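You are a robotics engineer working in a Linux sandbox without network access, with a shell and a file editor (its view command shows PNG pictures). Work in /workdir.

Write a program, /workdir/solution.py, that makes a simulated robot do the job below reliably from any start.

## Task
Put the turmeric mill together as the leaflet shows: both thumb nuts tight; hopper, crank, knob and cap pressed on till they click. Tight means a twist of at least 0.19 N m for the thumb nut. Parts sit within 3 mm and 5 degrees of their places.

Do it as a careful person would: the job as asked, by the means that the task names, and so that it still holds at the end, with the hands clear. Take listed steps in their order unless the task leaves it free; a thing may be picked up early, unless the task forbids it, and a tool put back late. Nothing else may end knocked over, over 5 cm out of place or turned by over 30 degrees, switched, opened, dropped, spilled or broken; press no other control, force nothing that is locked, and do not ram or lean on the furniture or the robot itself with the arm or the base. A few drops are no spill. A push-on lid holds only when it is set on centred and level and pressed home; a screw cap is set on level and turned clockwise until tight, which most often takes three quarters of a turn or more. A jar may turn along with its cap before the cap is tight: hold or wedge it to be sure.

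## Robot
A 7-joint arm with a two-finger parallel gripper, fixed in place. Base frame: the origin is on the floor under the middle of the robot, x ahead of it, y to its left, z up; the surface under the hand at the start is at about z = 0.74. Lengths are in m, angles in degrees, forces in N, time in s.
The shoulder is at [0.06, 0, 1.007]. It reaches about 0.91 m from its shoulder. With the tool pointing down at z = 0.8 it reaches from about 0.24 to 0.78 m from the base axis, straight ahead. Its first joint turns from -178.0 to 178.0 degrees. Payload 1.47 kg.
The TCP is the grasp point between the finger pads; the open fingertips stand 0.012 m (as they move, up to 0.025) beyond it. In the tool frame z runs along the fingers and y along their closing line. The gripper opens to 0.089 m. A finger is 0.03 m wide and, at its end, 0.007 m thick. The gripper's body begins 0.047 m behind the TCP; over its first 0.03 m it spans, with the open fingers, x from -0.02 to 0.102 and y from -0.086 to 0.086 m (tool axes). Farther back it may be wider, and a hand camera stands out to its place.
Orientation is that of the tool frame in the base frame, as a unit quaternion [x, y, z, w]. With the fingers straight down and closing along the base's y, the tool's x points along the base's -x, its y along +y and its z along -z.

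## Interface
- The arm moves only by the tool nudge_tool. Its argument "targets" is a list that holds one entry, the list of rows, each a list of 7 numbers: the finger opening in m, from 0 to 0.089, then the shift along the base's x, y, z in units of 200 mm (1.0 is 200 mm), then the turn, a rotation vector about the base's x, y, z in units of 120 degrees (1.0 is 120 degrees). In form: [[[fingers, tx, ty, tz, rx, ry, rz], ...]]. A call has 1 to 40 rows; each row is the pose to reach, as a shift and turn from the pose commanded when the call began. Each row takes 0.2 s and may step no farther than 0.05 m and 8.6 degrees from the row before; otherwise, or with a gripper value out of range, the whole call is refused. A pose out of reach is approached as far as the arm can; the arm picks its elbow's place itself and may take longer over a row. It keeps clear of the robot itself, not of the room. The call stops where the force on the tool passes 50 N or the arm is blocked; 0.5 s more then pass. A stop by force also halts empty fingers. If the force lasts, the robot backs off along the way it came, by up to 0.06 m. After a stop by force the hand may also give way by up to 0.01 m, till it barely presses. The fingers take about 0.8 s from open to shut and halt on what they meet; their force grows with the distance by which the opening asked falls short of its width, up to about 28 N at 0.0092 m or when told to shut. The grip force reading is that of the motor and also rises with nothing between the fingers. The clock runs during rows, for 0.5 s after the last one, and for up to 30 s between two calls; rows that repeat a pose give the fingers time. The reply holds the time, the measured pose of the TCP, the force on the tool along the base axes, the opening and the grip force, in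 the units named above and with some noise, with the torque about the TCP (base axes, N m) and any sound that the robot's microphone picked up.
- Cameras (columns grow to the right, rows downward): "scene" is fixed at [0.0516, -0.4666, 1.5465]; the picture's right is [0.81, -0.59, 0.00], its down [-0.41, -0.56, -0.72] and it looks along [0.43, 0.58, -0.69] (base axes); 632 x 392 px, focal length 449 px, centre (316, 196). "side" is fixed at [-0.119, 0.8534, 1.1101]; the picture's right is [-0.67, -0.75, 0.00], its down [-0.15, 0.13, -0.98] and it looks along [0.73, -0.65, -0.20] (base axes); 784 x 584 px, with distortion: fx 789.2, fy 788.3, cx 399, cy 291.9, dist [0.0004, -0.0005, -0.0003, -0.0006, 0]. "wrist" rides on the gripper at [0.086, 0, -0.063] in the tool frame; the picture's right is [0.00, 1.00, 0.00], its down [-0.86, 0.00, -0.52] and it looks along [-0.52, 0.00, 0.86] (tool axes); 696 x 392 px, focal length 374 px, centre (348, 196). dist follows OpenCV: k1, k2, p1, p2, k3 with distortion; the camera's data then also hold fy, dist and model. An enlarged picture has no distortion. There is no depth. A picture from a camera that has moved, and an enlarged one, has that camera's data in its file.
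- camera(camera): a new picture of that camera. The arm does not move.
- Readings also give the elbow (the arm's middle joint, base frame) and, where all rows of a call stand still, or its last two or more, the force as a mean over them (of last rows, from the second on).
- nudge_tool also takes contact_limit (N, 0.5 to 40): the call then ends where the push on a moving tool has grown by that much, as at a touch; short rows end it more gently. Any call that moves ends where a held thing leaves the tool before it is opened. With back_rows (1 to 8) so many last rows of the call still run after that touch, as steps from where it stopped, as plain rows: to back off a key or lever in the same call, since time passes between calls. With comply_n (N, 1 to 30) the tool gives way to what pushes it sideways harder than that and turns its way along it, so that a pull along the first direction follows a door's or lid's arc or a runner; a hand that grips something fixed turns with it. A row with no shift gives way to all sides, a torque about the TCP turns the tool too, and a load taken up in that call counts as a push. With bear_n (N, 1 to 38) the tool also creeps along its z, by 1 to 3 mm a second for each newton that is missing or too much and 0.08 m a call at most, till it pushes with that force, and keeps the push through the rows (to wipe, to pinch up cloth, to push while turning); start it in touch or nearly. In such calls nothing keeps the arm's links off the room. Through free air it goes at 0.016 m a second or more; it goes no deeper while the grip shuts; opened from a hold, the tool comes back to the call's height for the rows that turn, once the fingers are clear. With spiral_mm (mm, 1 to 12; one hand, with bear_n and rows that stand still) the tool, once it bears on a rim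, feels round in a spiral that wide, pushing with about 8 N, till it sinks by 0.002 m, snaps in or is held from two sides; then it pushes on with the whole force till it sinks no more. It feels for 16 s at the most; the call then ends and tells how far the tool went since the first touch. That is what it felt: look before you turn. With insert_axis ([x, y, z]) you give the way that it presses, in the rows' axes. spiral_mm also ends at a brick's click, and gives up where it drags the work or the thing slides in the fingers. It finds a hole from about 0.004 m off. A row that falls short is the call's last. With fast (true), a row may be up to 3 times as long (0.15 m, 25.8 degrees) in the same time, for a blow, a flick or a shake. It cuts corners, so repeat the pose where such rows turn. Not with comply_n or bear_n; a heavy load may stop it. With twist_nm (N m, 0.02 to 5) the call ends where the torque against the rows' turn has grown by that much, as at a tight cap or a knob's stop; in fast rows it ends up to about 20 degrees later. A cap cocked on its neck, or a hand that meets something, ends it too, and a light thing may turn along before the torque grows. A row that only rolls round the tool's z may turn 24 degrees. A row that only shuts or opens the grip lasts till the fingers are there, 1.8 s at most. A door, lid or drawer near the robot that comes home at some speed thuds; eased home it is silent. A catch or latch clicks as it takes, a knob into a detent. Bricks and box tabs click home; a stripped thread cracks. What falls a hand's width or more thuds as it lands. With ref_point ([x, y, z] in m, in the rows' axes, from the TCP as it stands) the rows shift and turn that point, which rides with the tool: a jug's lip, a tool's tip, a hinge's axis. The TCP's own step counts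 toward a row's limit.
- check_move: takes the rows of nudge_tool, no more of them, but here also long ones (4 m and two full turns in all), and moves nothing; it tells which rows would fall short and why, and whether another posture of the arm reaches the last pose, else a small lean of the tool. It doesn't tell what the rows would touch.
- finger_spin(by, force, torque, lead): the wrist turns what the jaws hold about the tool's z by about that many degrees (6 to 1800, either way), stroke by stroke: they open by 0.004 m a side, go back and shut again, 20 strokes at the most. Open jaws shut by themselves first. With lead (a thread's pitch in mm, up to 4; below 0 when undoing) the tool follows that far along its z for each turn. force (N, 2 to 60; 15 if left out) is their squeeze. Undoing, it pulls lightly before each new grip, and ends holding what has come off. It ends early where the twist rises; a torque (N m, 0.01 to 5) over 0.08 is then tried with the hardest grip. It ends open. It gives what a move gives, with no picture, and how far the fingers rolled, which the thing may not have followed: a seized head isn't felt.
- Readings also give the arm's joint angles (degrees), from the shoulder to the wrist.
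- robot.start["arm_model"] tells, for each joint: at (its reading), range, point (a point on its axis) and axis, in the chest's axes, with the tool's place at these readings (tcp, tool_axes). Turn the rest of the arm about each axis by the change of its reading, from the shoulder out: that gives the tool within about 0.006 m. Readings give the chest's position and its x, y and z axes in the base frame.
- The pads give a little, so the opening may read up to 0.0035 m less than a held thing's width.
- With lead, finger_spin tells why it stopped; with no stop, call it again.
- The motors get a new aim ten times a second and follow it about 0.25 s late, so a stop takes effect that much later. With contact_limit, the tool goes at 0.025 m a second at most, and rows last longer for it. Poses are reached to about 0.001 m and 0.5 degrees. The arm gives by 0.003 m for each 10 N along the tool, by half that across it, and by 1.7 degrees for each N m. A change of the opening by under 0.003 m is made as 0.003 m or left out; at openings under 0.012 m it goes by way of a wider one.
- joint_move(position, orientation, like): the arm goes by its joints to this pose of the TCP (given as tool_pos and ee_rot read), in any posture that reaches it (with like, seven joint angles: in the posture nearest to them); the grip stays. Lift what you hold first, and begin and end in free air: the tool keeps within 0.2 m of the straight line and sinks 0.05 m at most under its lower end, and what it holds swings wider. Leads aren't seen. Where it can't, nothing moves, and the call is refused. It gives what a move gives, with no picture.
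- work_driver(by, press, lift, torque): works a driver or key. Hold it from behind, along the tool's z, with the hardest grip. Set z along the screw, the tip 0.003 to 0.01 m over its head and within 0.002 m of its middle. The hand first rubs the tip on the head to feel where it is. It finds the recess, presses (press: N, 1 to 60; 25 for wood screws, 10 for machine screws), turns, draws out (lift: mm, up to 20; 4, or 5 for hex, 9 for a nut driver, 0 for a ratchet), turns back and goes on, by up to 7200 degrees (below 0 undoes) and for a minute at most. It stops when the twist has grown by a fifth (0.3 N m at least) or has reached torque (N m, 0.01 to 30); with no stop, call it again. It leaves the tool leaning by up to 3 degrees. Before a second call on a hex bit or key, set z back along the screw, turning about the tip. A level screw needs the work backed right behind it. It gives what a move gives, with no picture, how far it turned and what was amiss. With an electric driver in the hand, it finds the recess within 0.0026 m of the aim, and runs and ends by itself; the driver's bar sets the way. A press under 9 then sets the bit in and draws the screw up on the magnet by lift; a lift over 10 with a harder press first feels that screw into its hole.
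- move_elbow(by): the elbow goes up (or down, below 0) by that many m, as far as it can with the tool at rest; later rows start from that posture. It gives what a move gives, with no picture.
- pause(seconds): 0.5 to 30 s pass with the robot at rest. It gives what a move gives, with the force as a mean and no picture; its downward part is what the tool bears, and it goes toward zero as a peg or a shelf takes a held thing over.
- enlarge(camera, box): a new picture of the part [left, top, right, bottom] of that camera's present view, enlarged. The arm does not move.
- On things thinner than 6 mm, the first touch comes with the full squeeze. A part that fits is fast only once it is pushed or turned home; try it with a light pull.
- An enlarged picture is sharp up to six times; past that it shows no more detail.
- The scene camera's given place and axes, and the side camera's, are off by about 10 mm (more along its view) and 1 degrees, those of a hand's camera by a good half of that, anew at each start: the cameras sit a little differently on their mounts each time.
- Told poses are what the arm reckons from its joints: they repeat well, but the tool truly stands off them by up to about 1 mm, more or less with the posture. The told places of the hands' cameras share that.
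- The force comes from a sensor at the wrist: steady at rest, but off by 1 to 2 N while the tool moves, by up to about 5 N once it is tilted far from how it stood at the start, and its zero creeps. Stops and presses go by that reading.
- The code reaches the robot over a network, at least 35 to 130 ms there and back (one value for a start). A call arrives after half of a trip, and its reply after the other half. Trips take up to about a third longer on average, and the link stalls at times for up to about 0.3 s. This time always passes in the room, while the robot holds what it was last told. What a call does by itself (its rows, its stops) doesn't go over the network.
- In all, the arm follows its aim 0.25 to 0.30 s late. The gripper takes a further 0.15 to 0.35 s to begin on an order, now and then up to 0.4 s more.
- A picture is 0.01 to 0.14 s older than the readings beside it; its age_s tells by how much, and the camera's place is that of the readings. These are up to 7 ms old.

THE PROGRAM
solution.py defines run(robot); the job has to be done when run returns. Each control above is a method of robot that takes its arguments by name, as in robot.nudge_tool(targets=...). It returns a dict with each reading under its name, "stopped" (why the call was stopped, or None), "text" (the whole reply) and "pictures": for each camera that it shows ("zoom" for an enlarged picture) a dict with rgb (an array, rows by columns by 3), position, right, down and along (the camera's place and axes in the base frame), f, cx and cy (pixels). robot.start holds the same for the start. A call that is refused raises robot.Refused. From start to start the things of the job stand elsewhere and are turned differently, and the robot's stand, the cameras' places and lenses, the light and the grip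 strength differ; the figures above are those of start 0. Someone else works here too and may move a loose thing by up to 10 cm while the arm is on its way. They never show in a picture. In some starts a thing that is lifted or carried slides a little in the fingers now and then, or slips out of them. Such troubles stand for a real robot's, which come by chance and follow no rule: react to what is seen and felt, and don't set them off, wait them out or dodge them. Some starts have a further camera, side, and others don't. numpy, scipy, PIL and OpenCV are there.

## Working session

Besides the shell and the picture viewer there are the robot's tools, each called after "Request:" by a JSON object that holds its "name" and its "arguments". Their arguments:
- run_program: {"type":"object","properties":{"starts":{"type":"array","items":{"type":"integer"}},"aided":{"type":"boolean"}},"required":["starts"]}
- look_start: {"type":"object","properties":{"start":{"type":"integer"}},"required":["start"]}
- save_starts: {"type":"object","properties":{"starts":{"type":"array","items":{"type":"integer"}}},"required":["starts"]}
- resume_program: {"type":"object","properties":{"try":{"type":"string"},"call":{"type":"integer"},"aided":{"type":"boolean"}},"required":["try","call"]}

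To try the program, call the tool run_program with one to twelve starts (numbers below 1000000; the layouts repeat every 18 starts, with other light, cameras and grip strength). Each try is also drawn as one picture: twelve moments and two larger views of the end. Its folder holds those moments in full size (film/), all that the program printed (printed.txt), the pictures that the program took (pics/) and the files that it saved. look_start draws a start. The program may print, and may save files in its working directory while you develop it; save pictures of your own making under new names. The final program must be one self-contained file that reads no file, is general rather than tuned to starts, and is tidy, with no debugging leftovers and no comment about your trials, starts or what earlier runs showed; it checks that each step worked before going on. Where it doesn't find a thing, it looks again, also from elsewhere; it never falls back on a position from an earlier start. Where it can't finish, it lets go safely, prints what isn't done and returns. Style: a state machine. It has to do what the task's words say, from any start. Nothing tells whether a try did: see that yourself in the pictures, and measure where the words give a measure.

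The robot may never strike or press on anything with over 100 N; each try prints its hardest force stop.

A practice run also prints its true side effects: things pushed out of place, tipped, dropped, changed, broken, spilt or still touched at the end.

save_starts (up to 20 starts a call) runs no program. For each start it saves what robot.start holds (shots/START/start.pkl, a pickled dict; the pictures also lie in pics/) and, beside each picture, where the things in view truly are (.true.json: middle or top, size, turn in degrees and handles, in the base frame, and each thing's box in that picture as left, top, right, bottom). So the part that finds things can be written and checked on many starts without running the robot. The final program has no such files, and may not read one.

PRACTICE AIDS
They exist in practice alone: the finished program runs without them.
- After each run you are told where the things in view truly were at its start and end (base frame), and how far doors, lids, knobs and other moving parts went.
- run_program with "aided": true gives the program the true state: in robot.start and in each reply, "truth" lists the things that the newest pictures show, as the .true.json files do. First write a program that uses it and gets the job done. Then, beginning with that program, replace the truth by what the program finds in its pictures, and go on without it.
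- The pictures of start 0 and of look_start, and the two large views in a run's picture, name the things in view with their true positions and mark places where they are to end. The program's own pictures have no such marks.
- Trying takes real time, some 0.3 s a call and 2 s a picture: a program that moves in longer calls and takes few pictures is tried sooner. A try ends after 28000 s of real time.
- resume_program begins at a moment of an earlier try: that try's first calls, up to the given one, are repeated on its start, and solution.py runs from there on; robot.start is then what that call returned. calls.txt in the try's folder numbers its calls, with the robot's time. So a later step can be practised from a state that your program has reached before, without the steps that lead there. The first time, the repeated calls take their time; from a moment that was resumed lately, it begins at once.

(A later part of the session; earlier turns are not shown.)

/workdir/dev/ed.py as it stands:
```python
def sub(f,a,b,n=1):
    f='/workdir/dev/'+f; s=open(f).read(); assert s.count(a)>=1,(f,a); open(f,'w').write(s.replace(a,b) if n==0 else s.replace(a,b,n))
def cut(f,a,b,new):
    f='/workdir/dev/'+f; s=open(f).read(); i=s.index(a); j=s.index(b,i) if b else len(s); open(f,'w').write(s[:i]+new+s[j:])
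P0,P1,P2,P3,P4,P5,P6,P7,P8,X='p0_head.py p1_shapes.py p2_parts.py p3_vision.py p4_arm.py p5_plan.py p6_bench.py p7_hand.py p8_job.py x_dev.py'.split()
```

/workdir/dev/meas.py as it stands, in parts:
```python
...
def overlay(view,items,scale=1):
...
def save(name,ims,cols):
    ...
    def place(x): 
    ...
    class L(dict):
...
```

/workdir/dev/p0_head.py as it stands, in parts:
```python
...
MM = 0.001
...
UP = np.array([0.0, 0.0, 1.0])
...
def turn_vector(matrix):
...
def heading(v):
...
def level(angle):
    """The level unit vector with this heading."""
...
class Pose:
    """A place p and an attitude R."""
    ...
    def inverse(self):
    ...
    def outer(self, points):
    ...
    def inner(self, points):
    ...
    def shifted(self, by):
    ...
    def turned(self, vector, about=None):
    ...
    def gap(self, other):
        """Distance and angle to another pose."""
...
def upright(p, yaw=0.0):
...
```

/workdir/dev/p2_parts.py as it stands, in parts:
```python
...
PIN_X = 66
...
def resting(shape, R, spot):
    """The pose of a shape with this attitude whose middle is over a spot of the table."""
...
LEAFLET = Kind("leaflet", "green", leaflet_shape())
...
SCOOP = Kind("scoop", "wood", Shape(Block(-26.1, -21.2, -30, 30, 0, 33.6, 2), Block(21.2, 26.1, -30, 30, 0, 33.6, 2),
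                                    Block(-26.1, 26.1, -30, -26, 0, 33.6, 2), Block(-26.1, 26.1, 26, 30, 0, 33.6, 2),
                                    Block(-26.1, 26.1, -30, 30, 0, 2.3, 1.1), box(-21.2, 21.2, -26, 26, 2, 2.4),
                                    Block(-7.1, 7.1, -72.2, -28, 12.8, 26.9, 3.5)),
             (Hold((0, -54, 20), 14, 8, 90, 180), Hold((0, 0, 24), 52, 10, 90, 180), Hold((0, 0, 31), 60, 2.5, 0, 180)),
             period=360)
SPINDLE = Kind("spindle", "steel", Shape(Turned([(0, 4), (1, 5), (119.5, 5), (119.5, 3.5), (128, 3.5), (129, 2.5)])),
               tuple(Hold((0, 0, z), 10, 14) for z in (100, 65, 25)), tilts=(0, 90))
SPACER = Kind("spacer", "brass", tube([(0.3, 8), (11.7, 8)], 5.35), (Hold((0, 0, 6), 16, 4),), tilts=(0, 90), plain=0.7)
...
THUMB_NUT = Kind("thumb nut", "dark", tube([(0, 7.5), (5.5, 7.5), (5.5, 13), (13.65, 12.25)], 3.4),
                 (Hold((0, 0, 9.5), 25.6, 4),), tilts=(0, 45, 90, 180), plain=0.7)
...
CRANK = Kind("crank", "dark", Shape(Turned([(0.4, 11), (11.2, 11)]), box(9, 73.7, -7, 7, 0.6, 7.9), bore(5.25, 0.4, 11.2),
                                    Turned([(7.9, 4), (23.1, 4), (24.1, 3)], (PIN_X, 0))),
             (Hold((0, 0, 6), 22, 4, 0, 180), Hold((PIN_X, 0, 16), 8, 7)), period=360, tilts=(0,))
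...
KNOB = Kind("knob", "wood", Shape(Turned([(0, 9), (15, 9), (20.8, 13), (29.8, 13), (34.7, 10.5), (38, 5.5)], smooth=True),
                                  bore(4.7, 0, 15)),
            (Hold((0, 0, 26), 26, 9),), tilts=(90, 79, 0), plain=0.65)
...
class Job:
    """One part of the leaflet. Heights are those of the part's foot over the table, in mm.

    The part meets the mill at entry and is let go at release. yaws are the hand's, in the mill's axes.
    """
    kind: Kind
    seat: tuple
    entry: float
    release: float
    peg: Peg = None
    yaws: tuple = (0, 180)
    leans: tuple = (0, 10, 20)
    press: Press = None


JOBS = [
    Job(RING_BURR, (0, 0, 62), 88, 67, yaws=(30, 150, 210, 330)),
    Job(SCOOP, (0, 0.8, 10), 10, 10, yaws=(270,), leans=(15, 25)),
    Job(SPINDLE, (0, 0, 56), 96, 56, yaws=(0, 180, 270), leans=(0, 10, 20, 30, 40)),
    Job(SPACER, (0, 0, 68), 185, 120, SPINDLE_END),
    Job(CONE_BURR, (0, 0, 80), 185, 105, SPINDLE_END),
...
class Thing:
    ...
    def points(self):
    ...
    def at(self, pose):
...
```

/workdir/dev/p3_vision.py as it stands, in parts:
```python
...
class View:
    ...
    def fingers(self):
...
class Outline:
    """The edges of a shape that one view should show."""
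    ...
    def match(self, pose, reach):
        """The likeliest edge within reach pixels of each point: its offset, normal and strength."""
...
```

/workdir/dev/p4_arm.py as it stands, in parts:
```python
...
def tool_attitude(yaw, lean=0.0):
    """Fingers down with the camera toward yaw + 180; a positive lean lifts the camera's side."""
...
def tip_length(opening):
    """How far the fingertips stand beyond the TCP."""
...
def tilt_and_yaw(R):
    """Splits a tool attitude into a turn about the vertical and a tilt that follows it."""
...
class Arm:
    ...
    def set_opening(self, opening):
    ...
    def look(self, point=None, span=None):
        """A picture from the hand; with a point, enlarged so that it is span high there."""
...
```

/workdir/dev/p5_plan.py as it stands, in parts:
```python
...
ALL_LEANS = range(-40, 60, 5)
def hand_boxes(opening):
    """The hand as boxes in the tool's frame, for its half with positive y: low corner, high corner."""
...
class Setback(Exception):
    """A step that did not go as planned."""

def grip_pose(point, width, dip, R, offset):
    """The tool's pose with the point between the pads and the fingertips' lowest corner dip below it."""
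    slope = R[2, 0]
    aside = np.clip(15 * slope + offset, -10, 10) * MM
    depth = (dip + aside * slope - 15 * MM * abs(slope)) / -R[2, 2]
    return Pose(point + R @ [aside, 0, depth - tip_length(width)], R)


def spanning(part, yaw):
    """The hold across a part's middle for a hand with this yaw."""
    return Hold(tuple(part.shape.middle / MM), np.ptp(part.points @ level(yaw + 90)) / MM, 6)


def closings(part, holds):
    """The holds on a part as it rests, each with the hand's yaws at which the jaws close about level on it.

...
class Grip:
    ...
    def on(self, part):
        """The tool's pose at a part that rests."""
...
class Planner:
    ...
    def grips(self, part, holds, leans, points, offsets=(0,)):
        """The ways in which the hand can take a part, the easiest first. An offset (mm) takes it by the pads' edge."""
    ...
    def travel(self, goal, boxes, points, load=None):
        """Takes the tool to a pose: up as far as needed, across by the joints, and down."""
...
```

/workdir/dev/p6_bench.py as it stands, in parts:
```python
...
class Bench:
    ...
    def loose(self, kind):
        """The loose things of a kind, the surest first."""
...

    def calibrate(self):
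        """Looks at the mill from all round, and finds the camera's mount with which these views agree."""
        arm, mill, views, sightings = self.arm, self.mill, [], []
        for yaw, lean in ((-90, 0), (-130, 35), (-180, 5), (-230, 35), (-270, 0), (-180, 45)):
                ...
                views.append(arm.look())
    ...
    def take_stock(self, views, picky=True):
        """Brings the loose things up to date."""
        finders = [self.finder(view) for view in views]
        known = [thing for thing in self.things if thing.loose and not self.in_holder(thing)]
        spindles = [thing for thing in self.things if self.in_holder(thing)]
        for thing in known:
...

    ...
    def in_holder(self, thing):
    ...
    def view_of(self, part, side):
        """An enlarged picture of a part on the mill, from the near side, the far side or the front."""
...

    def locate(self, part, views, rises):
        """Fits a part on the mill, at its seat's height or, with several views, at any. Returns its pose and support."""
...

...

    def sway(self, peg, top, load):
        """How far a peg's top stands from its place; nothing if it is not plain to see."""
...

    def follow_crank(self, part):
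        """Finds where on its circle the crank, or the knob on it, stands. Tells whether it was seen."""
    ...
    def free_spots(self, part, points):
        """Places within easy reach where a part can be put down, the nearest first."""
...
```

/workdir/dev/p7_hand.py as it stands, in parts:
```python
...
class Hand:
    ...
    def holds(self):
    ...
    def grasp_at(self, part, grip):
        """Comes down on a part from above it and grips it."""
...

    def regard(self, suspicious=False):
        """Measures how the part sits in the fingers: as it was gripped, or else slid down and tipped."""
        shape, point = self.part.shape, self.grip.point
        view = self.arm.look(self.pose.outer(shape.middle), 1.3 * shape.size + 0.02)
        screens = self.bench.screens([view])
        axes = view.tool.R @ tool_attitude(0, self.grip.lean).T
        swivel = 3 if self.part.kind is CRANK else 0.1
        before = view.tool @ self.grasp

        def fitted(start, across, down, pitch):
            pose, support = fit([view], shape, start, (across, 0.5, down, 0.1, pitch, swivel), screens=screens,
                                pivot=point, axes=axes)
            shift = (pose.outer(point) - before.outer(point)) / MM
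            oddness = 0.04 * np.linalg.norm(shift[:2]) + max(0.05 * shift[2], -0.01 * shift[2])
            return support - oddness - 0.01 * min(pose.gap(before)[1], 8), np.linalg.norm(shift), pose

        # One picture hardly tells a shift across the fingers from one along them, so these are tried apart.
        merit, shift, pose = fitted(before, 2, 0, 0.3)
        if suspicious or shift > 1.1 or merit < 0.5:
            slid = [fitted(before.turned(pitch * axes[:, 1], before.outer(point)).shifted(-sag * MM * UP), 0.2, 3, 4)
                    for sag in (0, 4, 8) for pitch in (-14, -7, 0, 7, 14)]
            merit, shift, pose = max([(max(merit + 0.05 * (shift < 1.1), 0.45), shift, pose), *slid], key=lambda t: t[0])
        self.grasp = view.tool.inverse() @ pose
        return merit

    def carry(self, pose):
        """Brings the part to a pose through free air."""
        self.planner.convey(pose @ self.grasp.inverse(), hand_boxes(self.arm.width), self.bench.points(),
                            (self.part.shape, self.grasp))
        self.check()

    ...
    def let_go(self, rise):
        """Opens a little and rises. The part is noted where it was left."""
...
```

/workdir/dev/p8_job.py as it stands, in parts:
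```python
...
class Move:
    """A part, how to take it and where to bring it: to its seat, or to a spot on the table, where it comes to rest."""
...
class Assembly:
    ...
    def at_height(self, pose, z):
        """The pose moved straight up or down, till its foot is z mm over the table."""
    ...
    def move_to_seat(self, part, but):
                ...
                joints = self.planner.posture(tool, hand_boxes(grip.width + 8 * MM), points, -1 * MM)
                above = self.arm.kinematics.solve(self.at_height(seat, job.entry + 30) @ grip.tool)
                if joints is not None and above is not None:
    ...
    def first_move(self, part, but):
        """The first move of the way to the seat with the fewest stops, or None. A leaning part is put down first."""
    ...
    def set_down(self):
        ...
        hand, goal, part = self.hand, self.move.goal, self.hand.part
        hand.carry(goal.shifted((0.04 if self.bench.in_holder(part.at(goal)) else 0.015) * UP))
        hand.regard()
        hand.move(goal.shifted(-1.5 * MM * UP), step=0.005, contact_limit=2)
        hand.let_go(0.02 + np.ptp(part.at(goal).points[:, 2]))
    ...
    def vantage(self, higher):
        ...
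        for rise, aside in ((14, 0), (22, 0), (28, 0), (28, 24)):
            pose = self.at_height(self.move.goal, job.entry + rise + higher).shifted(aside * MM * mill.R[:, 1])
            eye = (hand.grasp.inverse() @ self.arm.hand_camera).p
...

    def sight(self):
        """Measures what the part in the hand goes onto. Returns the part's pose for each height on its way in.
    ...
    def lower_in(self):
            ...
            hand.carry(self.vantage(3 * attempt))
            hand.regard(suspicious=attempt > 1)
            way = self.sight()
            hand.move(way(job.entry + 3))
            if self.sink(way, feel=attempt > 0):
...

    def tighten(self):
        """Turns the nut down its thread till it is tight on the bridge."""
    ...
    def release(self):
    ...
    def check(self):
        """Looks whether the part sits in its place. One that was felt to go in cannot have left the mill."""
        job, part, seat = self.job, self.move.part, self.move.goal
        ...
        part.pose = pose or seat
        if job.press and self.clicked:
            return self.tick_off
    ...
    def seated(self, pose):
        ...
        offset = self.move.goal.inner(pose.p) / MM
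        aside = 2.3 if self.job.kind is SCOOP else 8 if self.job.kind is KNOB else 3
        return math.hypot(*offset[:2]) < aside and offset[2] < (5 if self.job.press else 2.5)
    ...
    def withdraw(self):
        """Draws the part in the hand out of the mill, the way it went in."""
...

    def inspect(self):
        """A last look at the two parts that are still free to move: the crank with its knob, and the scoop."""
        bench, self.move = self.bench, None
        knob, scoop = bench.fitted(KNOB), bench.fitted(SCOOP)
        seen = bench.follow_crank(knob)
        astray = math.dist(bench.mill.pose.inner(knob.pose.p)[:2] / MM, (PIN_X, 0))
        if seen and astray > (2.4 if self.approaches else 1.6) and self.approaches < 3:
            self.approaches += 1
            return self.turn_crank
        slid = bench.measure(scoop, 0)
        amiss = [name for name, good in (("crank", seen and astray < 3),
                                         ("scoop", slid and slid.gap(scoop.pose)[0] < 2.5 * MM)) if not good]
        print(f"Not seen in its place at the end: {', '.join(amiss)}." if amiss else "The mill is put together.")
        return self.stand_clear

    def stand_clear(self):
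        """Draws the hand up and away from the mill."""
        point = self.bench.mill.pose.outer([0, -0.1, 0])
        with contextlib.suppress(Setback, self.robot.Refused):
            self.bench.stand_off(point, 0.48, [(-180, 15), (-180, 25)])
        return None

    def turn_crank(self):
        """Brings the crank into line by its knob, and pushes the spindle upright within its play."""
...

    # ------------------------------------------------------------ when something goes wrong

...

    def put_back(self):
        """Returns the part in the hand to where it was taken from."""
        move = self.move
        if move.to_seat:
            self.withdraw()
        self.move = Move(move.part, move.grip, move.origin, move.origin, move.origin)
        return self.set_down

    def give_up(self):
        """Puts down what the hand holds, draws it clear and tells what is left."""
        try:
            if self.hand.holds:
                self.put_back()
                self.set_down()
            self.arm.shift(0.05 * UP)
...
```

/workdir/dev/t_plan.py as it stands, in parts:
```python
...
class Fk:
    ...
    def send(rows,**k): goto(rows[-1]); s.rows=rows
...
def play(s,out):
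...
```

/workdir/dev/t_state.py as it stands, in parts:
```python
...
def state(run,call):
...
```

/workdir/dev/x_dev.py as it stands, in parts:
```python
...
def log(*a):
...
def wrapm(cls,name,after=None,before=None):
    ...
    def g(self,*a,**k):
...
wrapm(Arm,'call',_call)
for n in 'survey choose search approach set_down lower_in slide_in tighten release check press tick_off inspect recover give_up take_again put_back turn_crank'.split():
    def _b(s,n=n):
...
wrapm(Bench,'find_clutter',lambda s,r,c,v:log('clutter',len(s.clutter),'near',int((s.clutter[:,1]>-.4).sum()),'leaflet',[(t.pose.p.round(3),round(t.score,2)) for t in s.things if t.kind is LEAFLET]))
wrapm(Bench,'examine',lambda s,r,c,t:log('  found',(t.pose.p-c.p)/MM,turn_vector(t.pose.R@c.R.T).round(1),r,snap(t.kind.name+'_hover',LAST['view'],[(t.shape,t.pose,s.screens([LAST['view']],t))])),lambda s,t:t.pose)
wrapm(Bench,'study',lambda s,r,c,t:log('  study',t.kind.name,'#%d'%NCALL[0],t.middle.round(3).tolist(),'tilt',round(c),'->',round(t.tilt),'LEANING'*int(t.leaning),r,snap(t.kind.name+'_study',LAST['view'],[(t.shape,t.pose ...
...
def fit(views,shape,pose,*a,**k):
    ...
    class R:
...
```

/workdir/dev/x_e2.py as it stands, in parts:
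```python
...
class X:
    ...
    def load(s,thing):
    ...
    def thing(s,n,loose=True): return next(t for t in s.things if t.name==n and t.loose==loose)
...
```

View /workdir/pics/t.png

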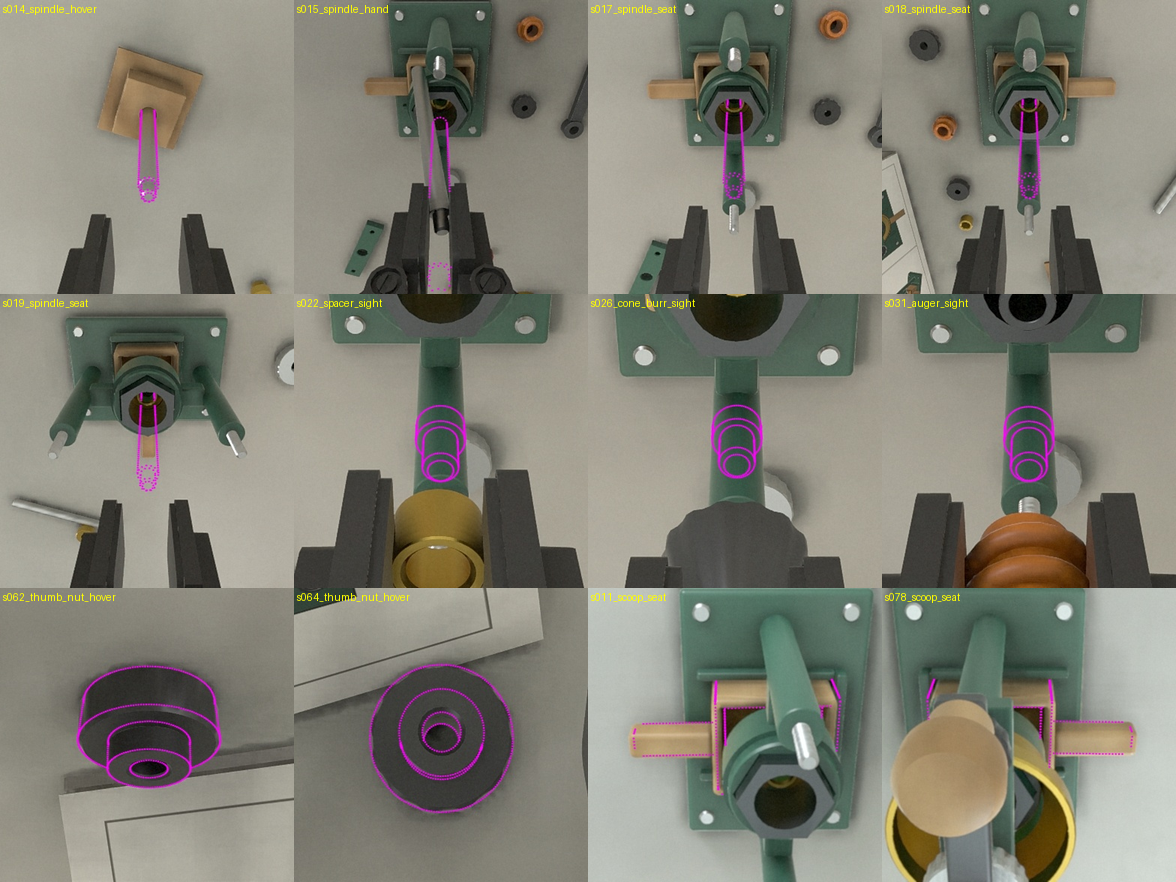

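```bash
cd /workdir && cat > dev/t_a.py <<'E'
import glob,re,collections
H=collections.defaultdict(list)
for f in sorted(glob.glob('runs/02[5-9]*/log.txt')+glob.glob('runs/03*/log.txt')):
    kind=None
    for l in open(f):
        m=re.match(r'  (lower_in|set_down|slide_in) (.*?) #',l)
        if m: kind=(m[2],m[1][:3]); continue
        m=re.match(r'  inhand .*\] (\d\.\d+) .* (s\d+)',l)
        if m and kind: H[kind].append((float(m[1]),f.split('/')[1][:3]+'/'+f.split('/')[1][9:]+':'+m[2]))
for k in sorted(H):
    v=sorted(H[k]); print(*k,len(v),'med',v[len(v)//2][0],'fails',sum(a<=.45 for a,b in v),' '.join(f'{a}@{b}' for a,b in v[:3]))
E
python3 dev/t_a.py; grep "inhand" runs/034_start19/log.txt | sed -n 2,3p; R=runs/034_start; python3 dev/mont.py pics/t.png 2 0.9 0 ${R}23/s015* ${R}23/s016* ${R}19/s009* ${R}18/s009*; sed -n 116,126p ${R}23/calls.txt | tr '\n' ';'
```

```text
auger low 96 med 0.66 fails 0 0.48@031/17:s072 0.49@031/17:s061 0.49@031/17:s083
auger set 27 med 0.65 fails 0 0.53@031/17:s069 0.53@031/17:s102 0.54@031/17:s080
bridge low 44 med 0.62 fails 0 0.51@028/0:s054 0.54@032/15:s069 0.55@026/7:s032
bridge set 8 med 0.66 fails 0 0.52@026/12:s007 0.52@034/24:s007 0.53@034/23:s043
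bush low 43 med 0.85 fails 0 0.81@026/1:s045 0.81@034/19:s041 0.82@028/28:s036
bush set 10 med 0.86 fails 0 0.75@031/5:s095 0.77@032/2:s082 0.8@034/19:s007
cap low 39 med 0.89 fails 0 0.82@026/13:s063 0.84@034/19:s064 0.86@033/9:s024
cap set 7 med 0.83 fails 0 0.73@026/7:s061 0.79@034/25:s077 0.79@034/32:s078
cone burr low 46 med 0.86 fails 0 0.81@032/9:s053 0.83@026/14:s019 0.83@026/1:s026
cone burr set 4 med 0.55 fails 0 0.52@032/0:s041 0.53@032/9:s044 0.55@032/9:s050
crank low 39 med 0.68 fails 0 0.52@026/1:s063 0.55@034/19:s059 0.56@028/28:s059
crank set 18 med 0.66 fails 0 0.54@025/8:s013 0.61@032/2:s115 0.62@026/2:s068
fineness ring low 40 med 0.76 fails 0 0.61@028/21:s049 0.65@034/19:s055 0.67@026/11:s058
hopper low 41 med 0.59 fails 0 0.52@028/0:s049 0.52@034/23:s036 0.52@034/30:s036
hopper set 12 med 0.78 fails 0 0.54@032/2:s067 0.63@032/15:s055 0.64@026/6:s029
knob low 39 med 0.92 fails 0 0.8@025/6:s073 0.8@026/6:s077 0.81@034/19:s072
knob set 53 med 0.89 fails 0 0.53@028/21:s071 0.62@026/1:s076 0.62@028/16:s074
ring burr low 53 med 0.89 fails 0 0.65@027/8:s005 0.81@028/28:s003 0.82@026/1:s003
ring burr set 11 med 0.86 fails 0 0.66@032/9:s014 0.71@031/17:s011 0.77@031/17:s006
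scoop set 14 med 0.71 fails 0 0.55@031/17:s021 0.56@028/17:s010 0.57@034/23:s009
scoop sli 53 med 0.67 fails 0 0.48@031/15:s023 0.5@026/7:s007 0.51@034/19:s009
spacer low 50 med 0.81 fails 0 0.7@031/9:s026 0.78@025/8:s024 0.78@026/1:s022
spacer set 4 med 0.93 fails 0 0.87@031/15:s035 0.89@031/15:s038 0.93@027/8:s024
spindle low 50 med 0.75 fails 1 0.45@034/23:s015 0.53@027/16:s033 0.55@028/28:s011
spindle set 3 med 0.64 fails 0 0.54@032/2:s030 0.64@027/16:s026 0.69@027/16:s031
thumb nut low 97 med 0.9 fails 0 0.62@032/17:s064 0.64@032/17:s067 0.67@032/17:s069
thumb nut set 35 med 0.83 fails 1 0.45@033/9:s004 0.7@032/15:s085 0.73@034/32:s058
  inhand [-0.51 -0.32 -0.  ] [ 0.  0. -0.] 0.8 [  82.9 -150.3   14.4] s007
  inhand [ 0.   -0.06  0.  ] [-0.   0.1  0. ] 0.51 [ -0.2 -75.   22.1] s009
116 179.6 s nudge_tool;117 181.1 s nudge_tool;118 182.5 s nudge_tool;119 187.8 s nudge_tool;120 187.8 s camera;121 188.1 s camera;122 189.2 s nudge_tool;123 192.2 s nudge_tool;124 193.7 s nudge_tool;125 194.9 s nudge_tool;126 196.1 s nudge_tool;
```

View /workdir/pics/t.png

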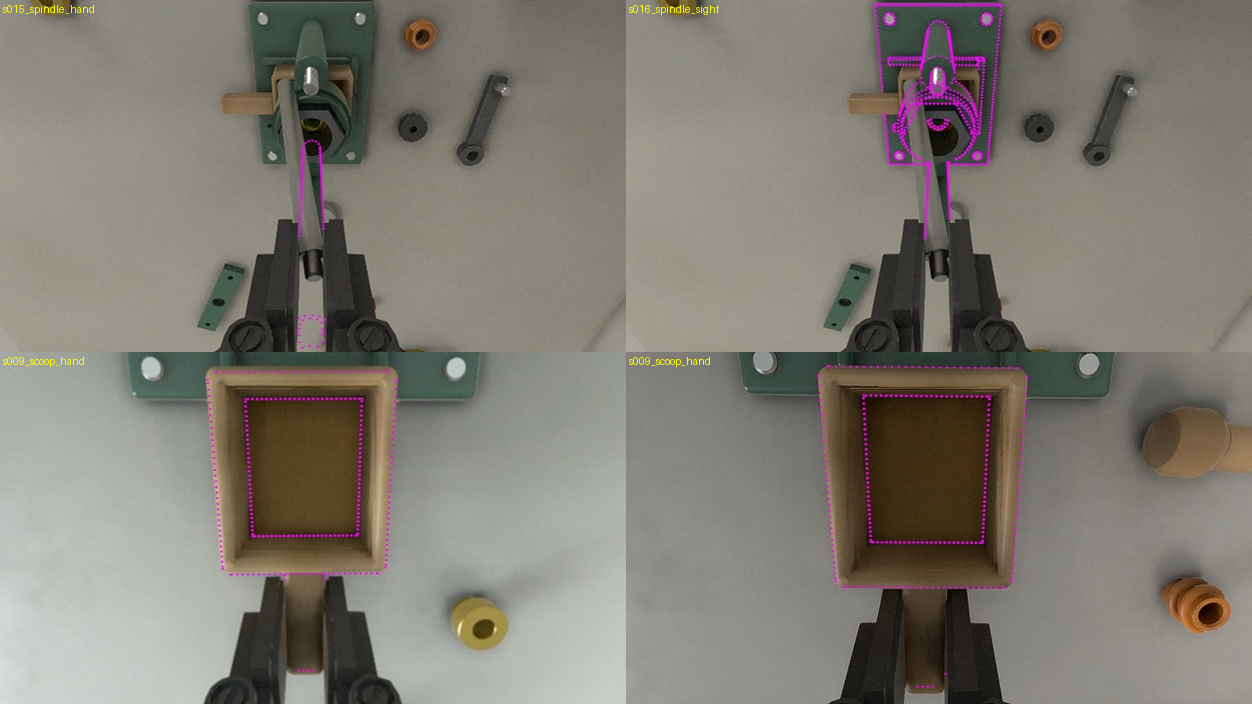

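```bash
cd /workdir && cat > /tmp/e.py <<'E'
exec(open('/workdir/dev/ed.py').read())
cut(P5,"def grip_pose(","def spanning(",'''def grip_pose(point, width, dip, R, offset):
    """The tool's pose with the point between the pads and the fingertips' lowest corner dip below it.

    The more the hand leans, the nearer to that corner the point has to lie.
    """
    slope = R[2, 0]
    least = 15 * MM - (dip + 0.5 * MM * R[2, 2]) / max(abs(slope), 0.01)
    aside = np.clip(15 * slope + offset, -10, 10) * MM
    if least > 0:
        aside = math.copysign(max(aside * np.sign(slope), least), slope)
    depth = (dip + aside * slope - 15 * MM * abs(slope)) / -R[2, 2]
    return Pose(point + R @ [aside, 0, depth - tip_length(width)], R)


''')
cut(P7,"    def regard(","    def carry(",'''    def regard(self, suspicious=False):
        """Measures how the part sits in the fingers: as it was gripped, or else slid down and tipped. Tells if it saw."""
        kind, shape, point = self.part.kind, self.part.shape, self.grip.point
        view = self.arm.look(self.pose.outer(shape.middle), 1.3 * shape.size + 0.02)
        screens = self.bench.screens([view])
        axes = view.tool.R @ tool_attitude(0, self.grip.lean).T
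        before = view.tool @ self.grasp

        def fitted(slack, sag=0, pitch=0, roll=0):
            start = before.turned(axes @ [roll, pitch, 0], before.outer(point)).shifted(-sag * MM * UP)
            pose, support = fit([view], shape, start, (*slack, 3 if kind is CRANK else 0.1), screens=screens,
                                pivot=point, axes=axes)
            shift = (pose.outer(point) - before.outer(point)) / MM
            oddness = 0.04 * np.linalg.norm(shift[:2]) + max(0.05 * shift[2], -0.01 * shift[2])
            return support - min(oddness + 0.01 * min(pose.gap(before)[1], 8), 0.2), np.linalg.norm(shift), pose

        # One picture hardly tells a shift across the fingers from one along them, so these are tried apart.
        merit, shift, pose = fitted((2, 0.5, 0, 0.1, 0.3))
        found = [(merit + 0.05 * (shift < 1.1), shift, pose)]
        if suspicious or shift > 1.1 or merit < kind.plain + 0.05:
            found += [fitted((0.2, 0.5, 3, 0.1, 4), *way) for way in itertools.product((0, 4, 8), range(-14, 15, 7))]
        if max(merit for merit, _, _ in found) < 0.45:
            found += [fitted((2, 0.5, 3, 3, 4), *way)
                      for way in itertools.product(range(0, 29, 4), range(-35, 36, 7), (-6, 0, 6))]
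        merit, _, pose = max(found, key=lambda result: result[0])
        if merit > 0.42:
            self.grasp = view.tool.inverse() @ pose
        return merit > 0.42

''')
E
python3 /tmp/e.py && cat > dev/t_a.py <<'E'
exec(open('/workdir/dev/t_state.py').read())
def trial(run,st,call,kind):
    s=state(run,st); b=s.bench; part=b.loose(kind)[0]; m=s.first_move(part,[part]); h=s.hand; v=view(s,call)
    b.things.remove(part); h.part,h.grip,h.grasp=part,m.grip,m.grip.tool.inverse(); g0=h.grasp
    s.arm.look=lambda *a:v; t=time.time()
    r=h.regard(); print(run,kind.name,r,(h.grasp.outer(m.grip.point)-g0.outer(m.grip.point))/MM,turn_vector(h.grasp.R@g0.R.T),time.time()-t,fit([v],kind.shape,v.tool@h.grasp,(.01,)*6,(.5,),b.screens([v]))[1])
    return overlay(v,[(kind.shape,v.tool@h.grasp)])
ims=[trial('034_start23',109,120,SPINDLE),trial('034_start19',82,84,SCOOP)]
save('t',ims,2)
s=state('034_start23',410); b=s.bench; pl=s.planner
part=b.loose(THUMB_NUT)[0]; part.studied=True; P=b.points(part); print(part.middle,part.tilt,[(t.kind.name,cdist([part.middle],t.points).min().round(3)) for t in b.things if t.kind is LEAFLET])
print([(g.lean,round(tilt_and_yaw(g.on(part).R)[1])) for g in pl.grips(part,part.kind.holds,ALL_LEANS,P)][:20])
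print([(g.lean,round(tilt_and_yaw(g.on(part).R)[1])) for g in pl.grips(part,part.kind.holds,(0,15,30),P,(-9,9))][:20])
t=time.time(); m=s.first_move(part,[part]); print(m and (m.grip.lean,m.goal.p),time.time()-t)
E
python3 dev/t_a.py
```

```text
034_start23 spindle True [0.98744243 0.36835707 5.20146919] [ 7.81481589 14.93713422  0.16014833] 4.941782474517822 0.6546082002746745
034_start19 scoop True [ 0.13314576 -0.21387428 -0.57985164] [-0.00681256  0.86451027  0.01017241] 0.7555816173553467 0.6144253483892818
[0.75543599 0.12645965 0.74770729] 180.0 [('leaflet', np.float64(0.006))]
[]
[]
None 9.143325567245483
```

View /workdir/pics/t.png

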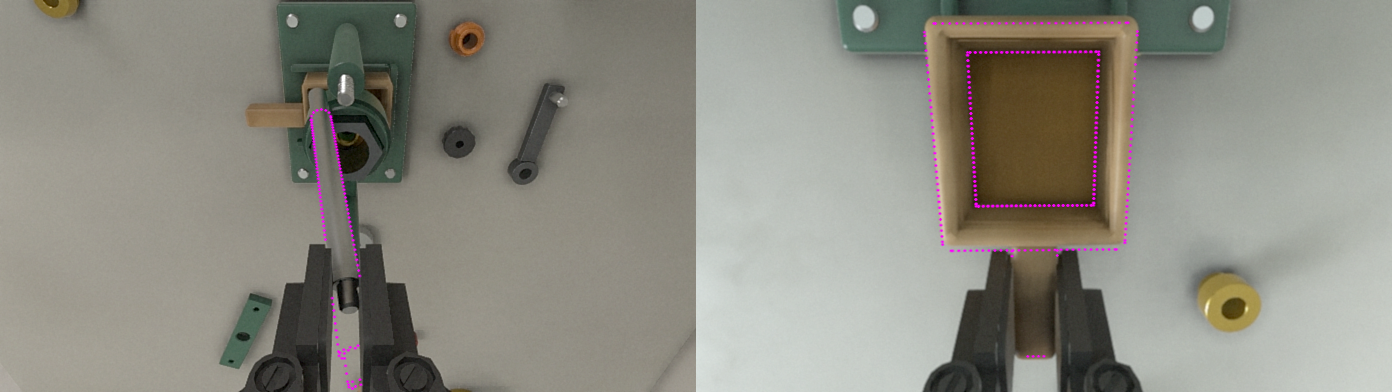

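```bash
cd /workdir && cat > dev/t_a.py <<'E'
exec(open('/workdir/dev/t_state.py').read())
for n in (18,19,20,23,24,25,27,29,30,31,32,33):
    s=state(f'034_start{n}',80); L=[t for t in s.bench.things if t.kind is LEAFLET]
    tr=[t for f in glob.glob(f'shots/{n%18}/pics/*.true.json') for t in (lambda j:j if isinstance(j,list) else j.get('things',[]))(json.load(open(f))) if 'leaflet' in str(t.get('name',t))]
    if n==18: print(tr[0])
    if L and tr: l=L[0]; print(n,(l.pose.outer([0,0,.1485])-tr[0].get('middle')).round(3),round(l.pose.yaw,1),tr[0].get('turn'),round(l.score,2))
s=state('034_start23',410); b=s.bench; l=b.fitted(LEAFLET); n=b.loose(THUMB_NUT)[0]
V=[view(s,v[0]) for v in s.P['views'] if 400<v[0]<416]
save('t',[overlay(v,[(l.shape,l.pose),(n.shape,n.pose)]) for v in V[:4]],2)
E
python3 dev/t_a.py
```

```text
Traceback (most recent call last):
  File "/workdir/dev/t_a.py", line 5, in <module>
    if n==18: print(tr[0])
                    ~~^^^
IndexError: list index out of range
```

View /workdir/pics/t.png

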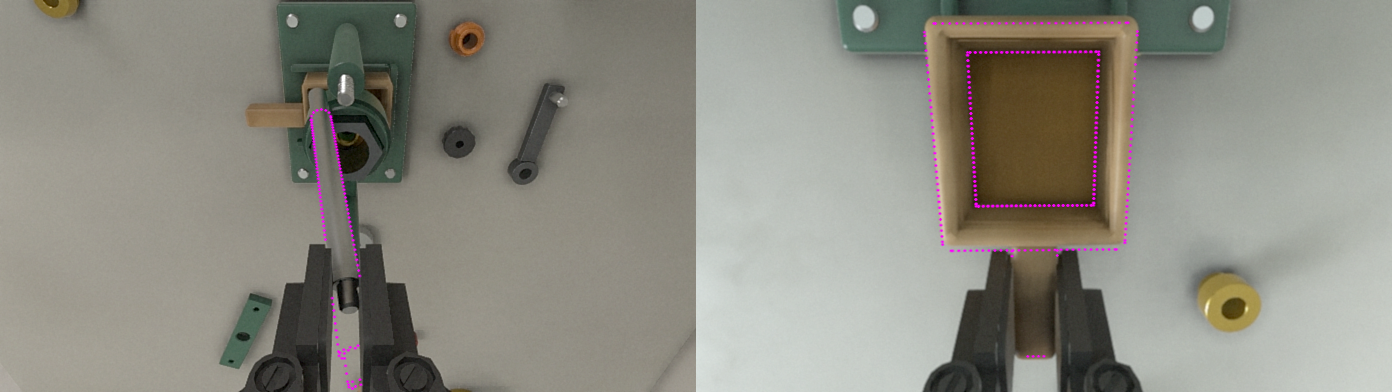

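```bash
cd /workdir && ls shots | tr '\n' ' '; f=$(ls shots/5/pics/*.true.json | head -1); python3 -c "
import json,sys
j=json.load(open('$f')); print(type(j), list(j)[:5] if isinstance(j,dict) else '')
T=j if isinstance(j,list) else next(v for v in j.values() if isinstance(v,list))
print([t for t in T if 'leaflet' in str(t)][:1])"; grep -l leaflet shots/*/pics/*.true.json | wc -l; cat > dev/t_a.py <<'E'
exec(open('/workdir/dev/t_state.py').read())
s=state('034_start23',410); b=s.bench; l=b.fitted(LEAFLET); n=b.loose(THUMB_NUT)[0]
print(l.pose.outer([0,0,.1485]),l.pose.yaw,l.pose.p,l.score)
V=[view(s,v[0]) for v in s.P['views'] if 400<v[0]<416]
save('t',[overlay(v,[(l.shape,l.pose),(n.shape,n.pose)]) for v in V[:2]],2)
E
python3 dev/t_a.py
```

```text
0 1 10 11 12 13 14 15 16 17 2 3 4 5 6 7 8 9 <class 'dict'> ['time_s', 'things']
[]
0
[0.82887931 0.31798535 0.87148706] -88.61877237760913 [0.75465089 0.31619558 0.74288229] 0.7449456325080919
```

View /workdir/pics/t.png

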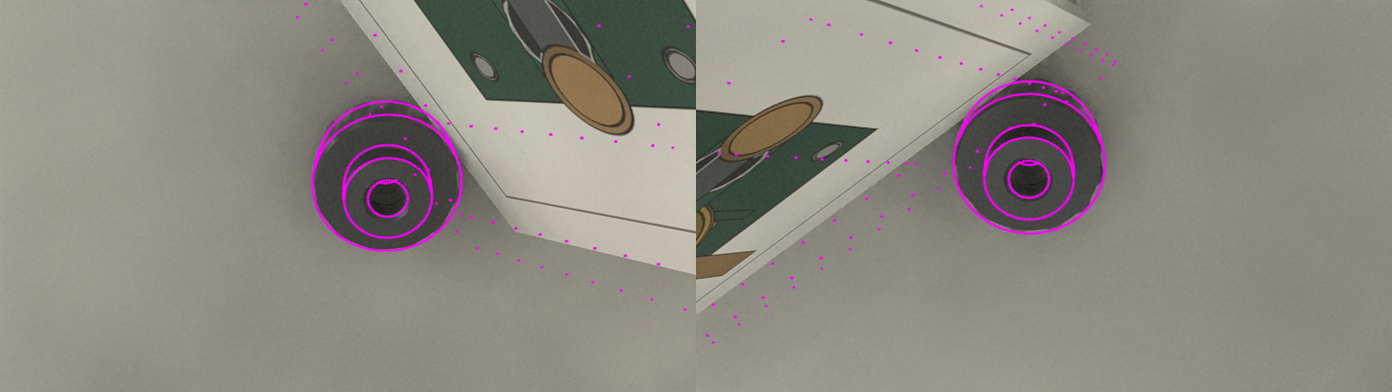

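```bash
cd /workdir && cat > /tmp/e.py <<'E'
exec(open('/workdir/dev/ed.py').read())
cut(P7,"    def regard(","    def carry(",'''    def regard(self, suspicious=False):
        """Measures how the part sits in the fingers: as gripped, or else slid down and tipped. Tells if either fits."""
        kind, shape, point = self.part.kind, self.part.shape, self.grip.point
        view = self.arm.look(self.pose.outer(shape.middle), 1.3 * shape.size + 0.02)
        screens = self.bench.screens([view])
        axes = view.tool.R @ tool_attitude(0, self.grip.lean).T
        swivel = 3 if kind is CRANK else 0.1
        before = view.tool @ self.grasp

        def fitted(start, across, down, pitch):
            pose, support = fit([view], shape, start, (across, 0.5, down, 0.1, pitch, swivel), screens=screens,
                                pivot=point, axes=axes)
            shift = (pose.outer(point) - before.outer(point)) / MM
            oddness = 0.04 * np.linalg.norm(shift[:2]) + max(0.05 * shift[2], -0.01 * shift[2])
            return support - oddness - 0.01 * min(pose.gap(before)[1], 8), np.linalg.norm(shift), pose

        # One picture hardly tells a shift across the fingers from one along them, so these are tried apart.
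        merit, shift, pose = fitted(before, 2, 0, 0.3)
        if suspicious or shift > 1.1 or merit < kind.plain + 0.05:
            slid = [fitted(before.turned(pitch * axes[:, 1], before.outer(point)).shifted(-sag * MM * UP), 0.2, 3, 4)
                    for sag in (0, 4, 8) for pitch in (-14, -7, 0, 7, 14)]
            merit, _, pose = max([(merit + 0.05 * (shift < 1.1), shift, pose), *slid], key=lambda result: result[0])
        if merit > 0.45:
            self.grasp = view.tool.inverse() @ pose
        return merit > 0.45

''')
# leaflet
sub(P6,'''    def calibrate(self):''','''    def follow_leaflet(self, views):
        """Notes it if the leaflet has been pushed a little."""
        for leaflet in [thing for thing in self.things if thing.kind is LEAFLET]:
            screens = self.screens(views, leaflet)
            views = [view for view in views if Outline(view, leaflet.shape, leaflet.pose, screens).share > 0.25]
            fits = [fit(views, leaflet.shape, leaflet.pose @ Pose([0, back * MM, 0]), (20, 20, 0, 0, 0, 10),
                        (12, 8, 5, 3, 2, 1), screens) for back in (0, 12, 24)]
            pose, support = max(fits, key=lambda result: result[1])
            if support > max(0.5, fit(views, leaflet.shape, leaflet.pose, (1, 1, 0, 0, 0, 0), (1,), screens)[1] + 0.2):
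                leaflet.pose = pose

    def calibrate(self):''')
sub(P6,"leaflet.pose @ Pose([0, back * MM, 0])","leaflet.pose.shifted(back * MM * level(leaflet.pose.yaw + 90))")
sub(P6,"""            fits = [fit(views, leaflet.shape, leaflet.pose.shifted(back * MM * level(leaflet.pose.yaw + 90)), (20, 20, 0, 0, 0, 10),
                        (12, 8, 5, 3, 2, 1), screens) for back in (0, 12, 24)]
""","""            starts = [leaflet.pose.shifted(back * MM * level(leaflet.pose.yaw + 90)) for back in (0, 12, 24)]
            fits = [fit(views, leaflet.shape, pose, (20, 20, 0, 0, 0, 10), (12, 8, 5, 3, 2, 1), screens) for pose in starts]
""")
sub(P6,'''        """Brings the loose things up to date."""
''','''        """Brings the loose things up to date."""
        self.follow_leaflet(views)
''')
# measuring along the way in
cut(P6,"    def locate(","    def sway(",'''    def locate(self, part, views, backs):
        """Fits a part on the mill, from so many mm back on its way in. Returns its pose and support."""
        slack = (3, 3, 3 * (len(views) > 1), 0.5, 0.5, 2 * part.turns)
        out = -self.mill.pose.R[:, 1] if part.kind is SCOOP else UP
        fits = [fit(views, part.shape, part.pose.shifted(back * MM * out), slack, screens=self.screens(views, part),
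                    pivot=np.zeros(3)) for back in backs]
        return max(fits, key=lambda result: result[1] - min(20 * result[0].gap(part.pose)[0], 0.15))

    def measure(self, part, short):
        """Where a part sits on the mill, up to so many mm short of its seat; None if it is not to be made out.

        One view will do if it shows the part in its seat. Otherwise more are taken, which tell its height too.
        """
        views, enough = [self.view_of(part, 0)], min(part.kind.plain, 0.55)
        pose, support = self.locate(part, views, [0])
        if support > enough and pose.gap(part.pose)[0] < 1.5 * MM:
            return pose
        for side in (1, 2):
            views.append(self.view_of(part, side))
            pose, support = self.locate(part, views, np.arange(0, short + 4, 4))
            if support > enough:
                return pose
        return None

''')
sub(P2,"""             period=360)
SPINDLE""","""             period=360, plain=0.55)
SPINDLE""")
sub(P2,"for z in (100, 65, 25)), tilts=(0, 90))","for z in (100, 65, 25)), tilts=(0, 90), plain=0.5)")
cut(P8,'''        """Looks whether the part sits in its place.''',"        if job.press and self.clicked:",'''        """Looks whether the part sits in its place."""
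        job, part, seat = self.job, self.move.part, self.move.goal
        part.pose = seat
        short = 72 if job.kind is SCOOP else (job.release + 4 if self.move.felt_in else job.entry) - job.seat[2]
        pose = self.bench.measure(part, short)
        if pose is None:
            self.bench.things.remove(part)
            part.loose, self.missed = True, (part.kind, part.middle)
            raise Setback(f"the {job.kind.name} is not on the mill")
        part.pose = pose
''')
sub(P8,"aside = 2.3 if self.job.kind is SCOOP","aside = 2 if self.job.kind is SCOOP")
# the scoop goes to its stop
cut(P8,"        hand.regard()\n        seat = self.sight()(job.seat[2] + 2)","    def tighten(",'''        self.regard()
        seat = self.sight()(job.seat[2] + 2)
        for aside in np.array([0, 1, -1, 2, -2, 3, -3, 4, -4]) * 0.8 * MM:
            hand.move(seat.shifted(-0.075 * ahead + aside * right), step=0.005)
            hand.move(seat.shifted(-0.06 * ahead + aside * right), step=0.003, contact_limit=3)
            if np.dot(seat.p - hand.pose.p, ahead) < 0.065:
                hand.move(seat.shifted(0.012 * ahead + aside * right), step=0.005, contact_limit=6)
                break
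        if np.dot(seat.p - hand.pose.p, ahead) > 4 * MM:
            raise Setback("the scoop does not slide in")
        self.arm.shift(-0.5 * MM * ahead - 2.5 * MM * UP, step=0.002, contact_limit=3)
        return self.release

''')
sub(P8,"            hand.regard(suspicious=attempt > 1)","            self.regard(suspicious=attempt > 1)")
sub(P8,'''    def sight(self):''','''    def regard(self, suspicious=False):
        """A part that is not made out in the fingers is taken afresh, if there are tries to spare."""
        if not self.hand.regard(suspicious) and self.setbacks < self.MOST_SETBACKS / 2:
            raise Setback(f"the {self.job.kind.name} hangs askew in the fingers")

    def sight(self):''')
sub(P8,"""            pose = self.at_height(self.move.goal, job.entry + rise + higher)""","""            pose = self.at_height(self.move.goal, job.entry + job.spare + rise + higher)""")
sub(P2,"""    The part meets the mill at entry and is let go at release. yaws are the hand's, in the mill's axes.
""","""    The part meets the mill at entry and is let go at release. yaws are the hand's, in the mill's axes.
    spare is extra height for a part that can slide far down in the fingers.
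""")
sub(P2,"    press: Press = None\n","    press: Press = None\n    spare: float = 0\n")
sub(P2,"leans=(0, 10, 20, 30, 40)),","leans=(0, 10, 20, 30, 40), spare=25),")
sub(P8,"self.at_height(seat, job.entry + 30) @ grip.tool)","self.at_height(seat, job.entry + job.spare + 30) @ grip.tool)")
sub(P8,"hand.move(way(job.entry + 3))","hand.move(way(job.entry + job.spare + 3))")
cut(P8,"    def put_back(","    def give_up(",'''    def put_back(self):
        """Returns the part in the hand to where it was taken from. A spindle that hangs askew is laid on bare table."""
        move, bench, hand = self.move, self.bench, self.hand
        if move.to_seat:
            self.withdraw()
        goal = rest = move.origin
        if bench.in_holder(move.part.at(goal)) and not hand.regard():
            for spot in bench.free_spots(move.part, bench.points())[:1]:
                yaw = heading(spot - self.arm.kinematics.shoulder) - 180
                goal, rest = (resting(SPINDLE.shape, tool_attitude(yaw, lean) @ hand.grasp.R, spot) for lean in (50, 90))
        self.move = Move(move.part, move.grip, goal, rest, move.origin)
        return self.set_down

''')
sub(P8,"hand.carry(goal.shifted((0.04 if self.bench.in_holder(part.at(goal)) else 0.015) * UP))","hand.carry(goal.shifted((0.05 if part.kind is SPINDLE else 0.015) * UP))")
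# the last look
cut(P8,"    def inspect(","    def stand_clear(",'''    def inspect(self):
        """A last look at the two parts that are still free to move: the crank with its knob, and the scoop."""
        bench, self.move = self.bench, None
        knob, scoop = bench.fitted(KNOB), bench.fitted(SCOOP)
        seen = bench.follow_crank(knob)
        astray = math.dist(bench.mill.pose.inner(knob.pose.p)[:2] / MM, (PIN_X, 0))
        if seen and astray > (2.4 if self.approaches else 1.6) and self.approaches < 3:
            self.approaches += 1
            return self.turn_crank
        scoop.pose = seat = bench.seat(next(job for job in JOBS if job.kind is SCOOP))
        scoop.pose = bench.measure(scoop, 40) or seat
        short = math.inf if scoop.pose is seat else scoop.pose.gap(seat)[0] / MM
        if 2 < short < math.inf and self.approaches < 5:
            self.approaches += 1
            return self.push_scoop
        amiss = [name for name, good in (("crank", seen and astray < 3), ("scoop", short < 2.5)) if not good]
        print(f"Not seen in its place at the end: {', '.join(amiss)}." if amiss else "The mill is put together.")
        return self.stand_clear

''')
cut(P8,"    def turn_crank(","    # ------------------------------------------------------------ when something",'''    def guide(self, part, leans, shifts):
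        """Takes a fitted part and moves it through these shifts, or till it meets a stop."""
        arm, bench = self.arm, self.bench
        for grip in self.planner.grips(part, part.kind.holds[:1], leans, bench.points(part))[:1]:
            arm.set_opening(grip.opening)
            self.planner.travel(grip.on(part).shifted(0.04 * UP), hand_boxes(grip.opening), bench.points())
            self.hand.grasp_at(part, grip)
            start = arm.aim
            arm.send([start.shifted(shift) for shift in (*shifts, shifts[-1])], contact_limit=8)
            self.hand.let_go(0.04)
            part.loose = False

    def turn_crank(self):
        """Brings the crank into line by its knob, and pushes the spindle upright within its play."""
        mill, knob, crank = self.bench.mill.pose, self.bench.fitted(KNOB), self.bench.fitted(CRANK)
        angle = -heading(mill.inner(knob.pose.p))
        arc = [knob.pose.turned(gone * UP, mill.p).p for gone in np.linspace(0, angle, 3 + int(abs(angle) / 3))]
        arc += list(np.linspace(arc[-1], mill.outer([(PIN_X - 1) * MM, 0, mill.inner(knob.pose.p)[2]]), 3))
        self.guide(knob, (0,), arc - arc[0])
        knob.pose, crank.pose = upright(arc[-1]), upright(crank.pose.p, mill.yaw)
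        return self.inspect

    def push_scoop(self):
        """Pushes the scoop back to its stop."""
        mill, scoop = self.bench.mill.pose, self.bench.fitted(SCOOP)
        reach = 5 * MM - mill.inner(scoop.pose.p)[1]
        self.guide(scoop, (15, 25, 35, 45), np.arange(0, reach + 4 * MM, 4 * MM)[:, None] * mill.R[:, 1])
        return self.inspect

''')
sub(X,"take_again put_back turn_crank'","take_again put_back turn_crank push_scoop'")
sub(X,"wrapm(Bench,'examine'","wrapm(Bench,'follow_leaflet',lambda s,r,c,v:[log('  LEAFLET moved',(t.pose.p-c[0].p)/MM,t.pose.yaw-c[0].yaw) for t in s.things if t.kind is LEAFLET and t.pose is not c[0]],lambda s,v:[t.pose for t in s.things if t.kind is LEAFLET])\nwrapm(Bench,'examine'")
E
python3 /tmp/e.py && cat > dev/t_a.py <<'E'
exec(open('/workdir/dev/t_state.py').read())
def trial(run,st,call,kind):
    s=state(run,st); b=s.bench; part=b.loose(kind)[0]; m=s.first_move(part,[part]); h=s.hand; v=view(s,call)
    b.things.remove(part); h.part,h.grip,h.grasp=part,m.grip,m.grip.tool.inverse(); g0=h.grasp
    s.arm.look=lambda *a:v
    print(run,kind.name,h.regard())
trial('034_start23',109,120,SPINDLE);trial('034_start19',82,84,SCOOP)
s=state('034_start23',410); b=s.bench; l=b.fitted(LEAFLET); n=b.loose(THUMB_NUT)[0]; n.studied=True
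for v in s.P['views']:
    if 360<v[0]<425:
        p=l.pose; t=time.time(); b.follow_leaflet([view(s,v[0])]); print(v[0],round(v[3]),((l.pose.p-p.p)/MM).round(1),round(l.pose.yaw-p.yaw,1),round(time.time()-t,2),end=' | ')
t=time.time(); m=s.first_move(n,[n]); print(m and (m.grip.lean,m.goal.p),time.time()-t)
for run in ('034_start19','034_start33'):
    s=state(run,9999); b=s.bench; sc=b.fitted(SCOOP); print(run,[(g.lean,round(g.cost,1)) for g in s.planner.grips(sc,SCOOP.holds[:1],(15,25,35,45),b.points(sc))])
    V=[view(s,v[0]) for v in s.P['views'][-2:]]; r=b.locate(sc,V[-2+(run[-1]=='3'):],np.arange(0,44,4)); print(b.mill.pose.R.T@(r[0].p-sc.pose.p)/MM,r[1])
    l=b.fitted(LEAFLET); p=l.pose
    for v in s.P['views'][12:]:
        if v[3]<400: b.follow_leaflet([view(s,v[0])])
        if l.pose is not p: print('moved',v[0],((l.pose.p-p.p)/MM).round(1),l.pose.yaw-p.yaw); l.pose=p
E
python3 dev/t_a.py
```

```text
034_start23 spindle False
034_start19 scoop True
361 1154 [0. 0. 0.] 0.0 0.02 | 366 1136 [0. 0. 0.] 0.0 0.02 | 370 1136 [0. 0. 0.] 0.0 0.02 | 375 374 [0. 0. 0.] 0.0 0.1 | 376 1032 [0. 0. 0.] 0.0 0.02 | 386 1136 [0. 0. 0.] 0.0 0.02 | 390 1131 [0. 0. 0.] 0.0 0.02 | 395 374 [0. 0. 0.] 0.0 0.1 | 396 1263 [0. 0. 0.] 0.0 0.02 | 406 1127 [0. 0. 0.] 0.0 0.02 | 410 1136 [0. 0. 0.] 0.0 0.02 | 415 374 [0. 0. 0.] 0.0 0.11 | 419 1136 [0. 0. 0.] 0.0 0.03 | 423 1131 [0. 0. 0.] 0.0 0.02 | None 10.186060905456543
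034_start19 []
[-0.43430489 -2.69748126  0.28084464] 0.7240390108741596
moved 157 [ 2.2 -1.2  0. ] -0.1627094280866146
moved 236 [ 2.3 -1.2  0. ] -0.05281256150689728
moved 237 [ 2.3 -1.2  0. ] -0.05281256150689728
034_start33 [(45, np.float64(8.8)), (45, np.float64(9.8))]
[-0.10170926 -0.25896183  0.        ] 0.8140226290996233
```

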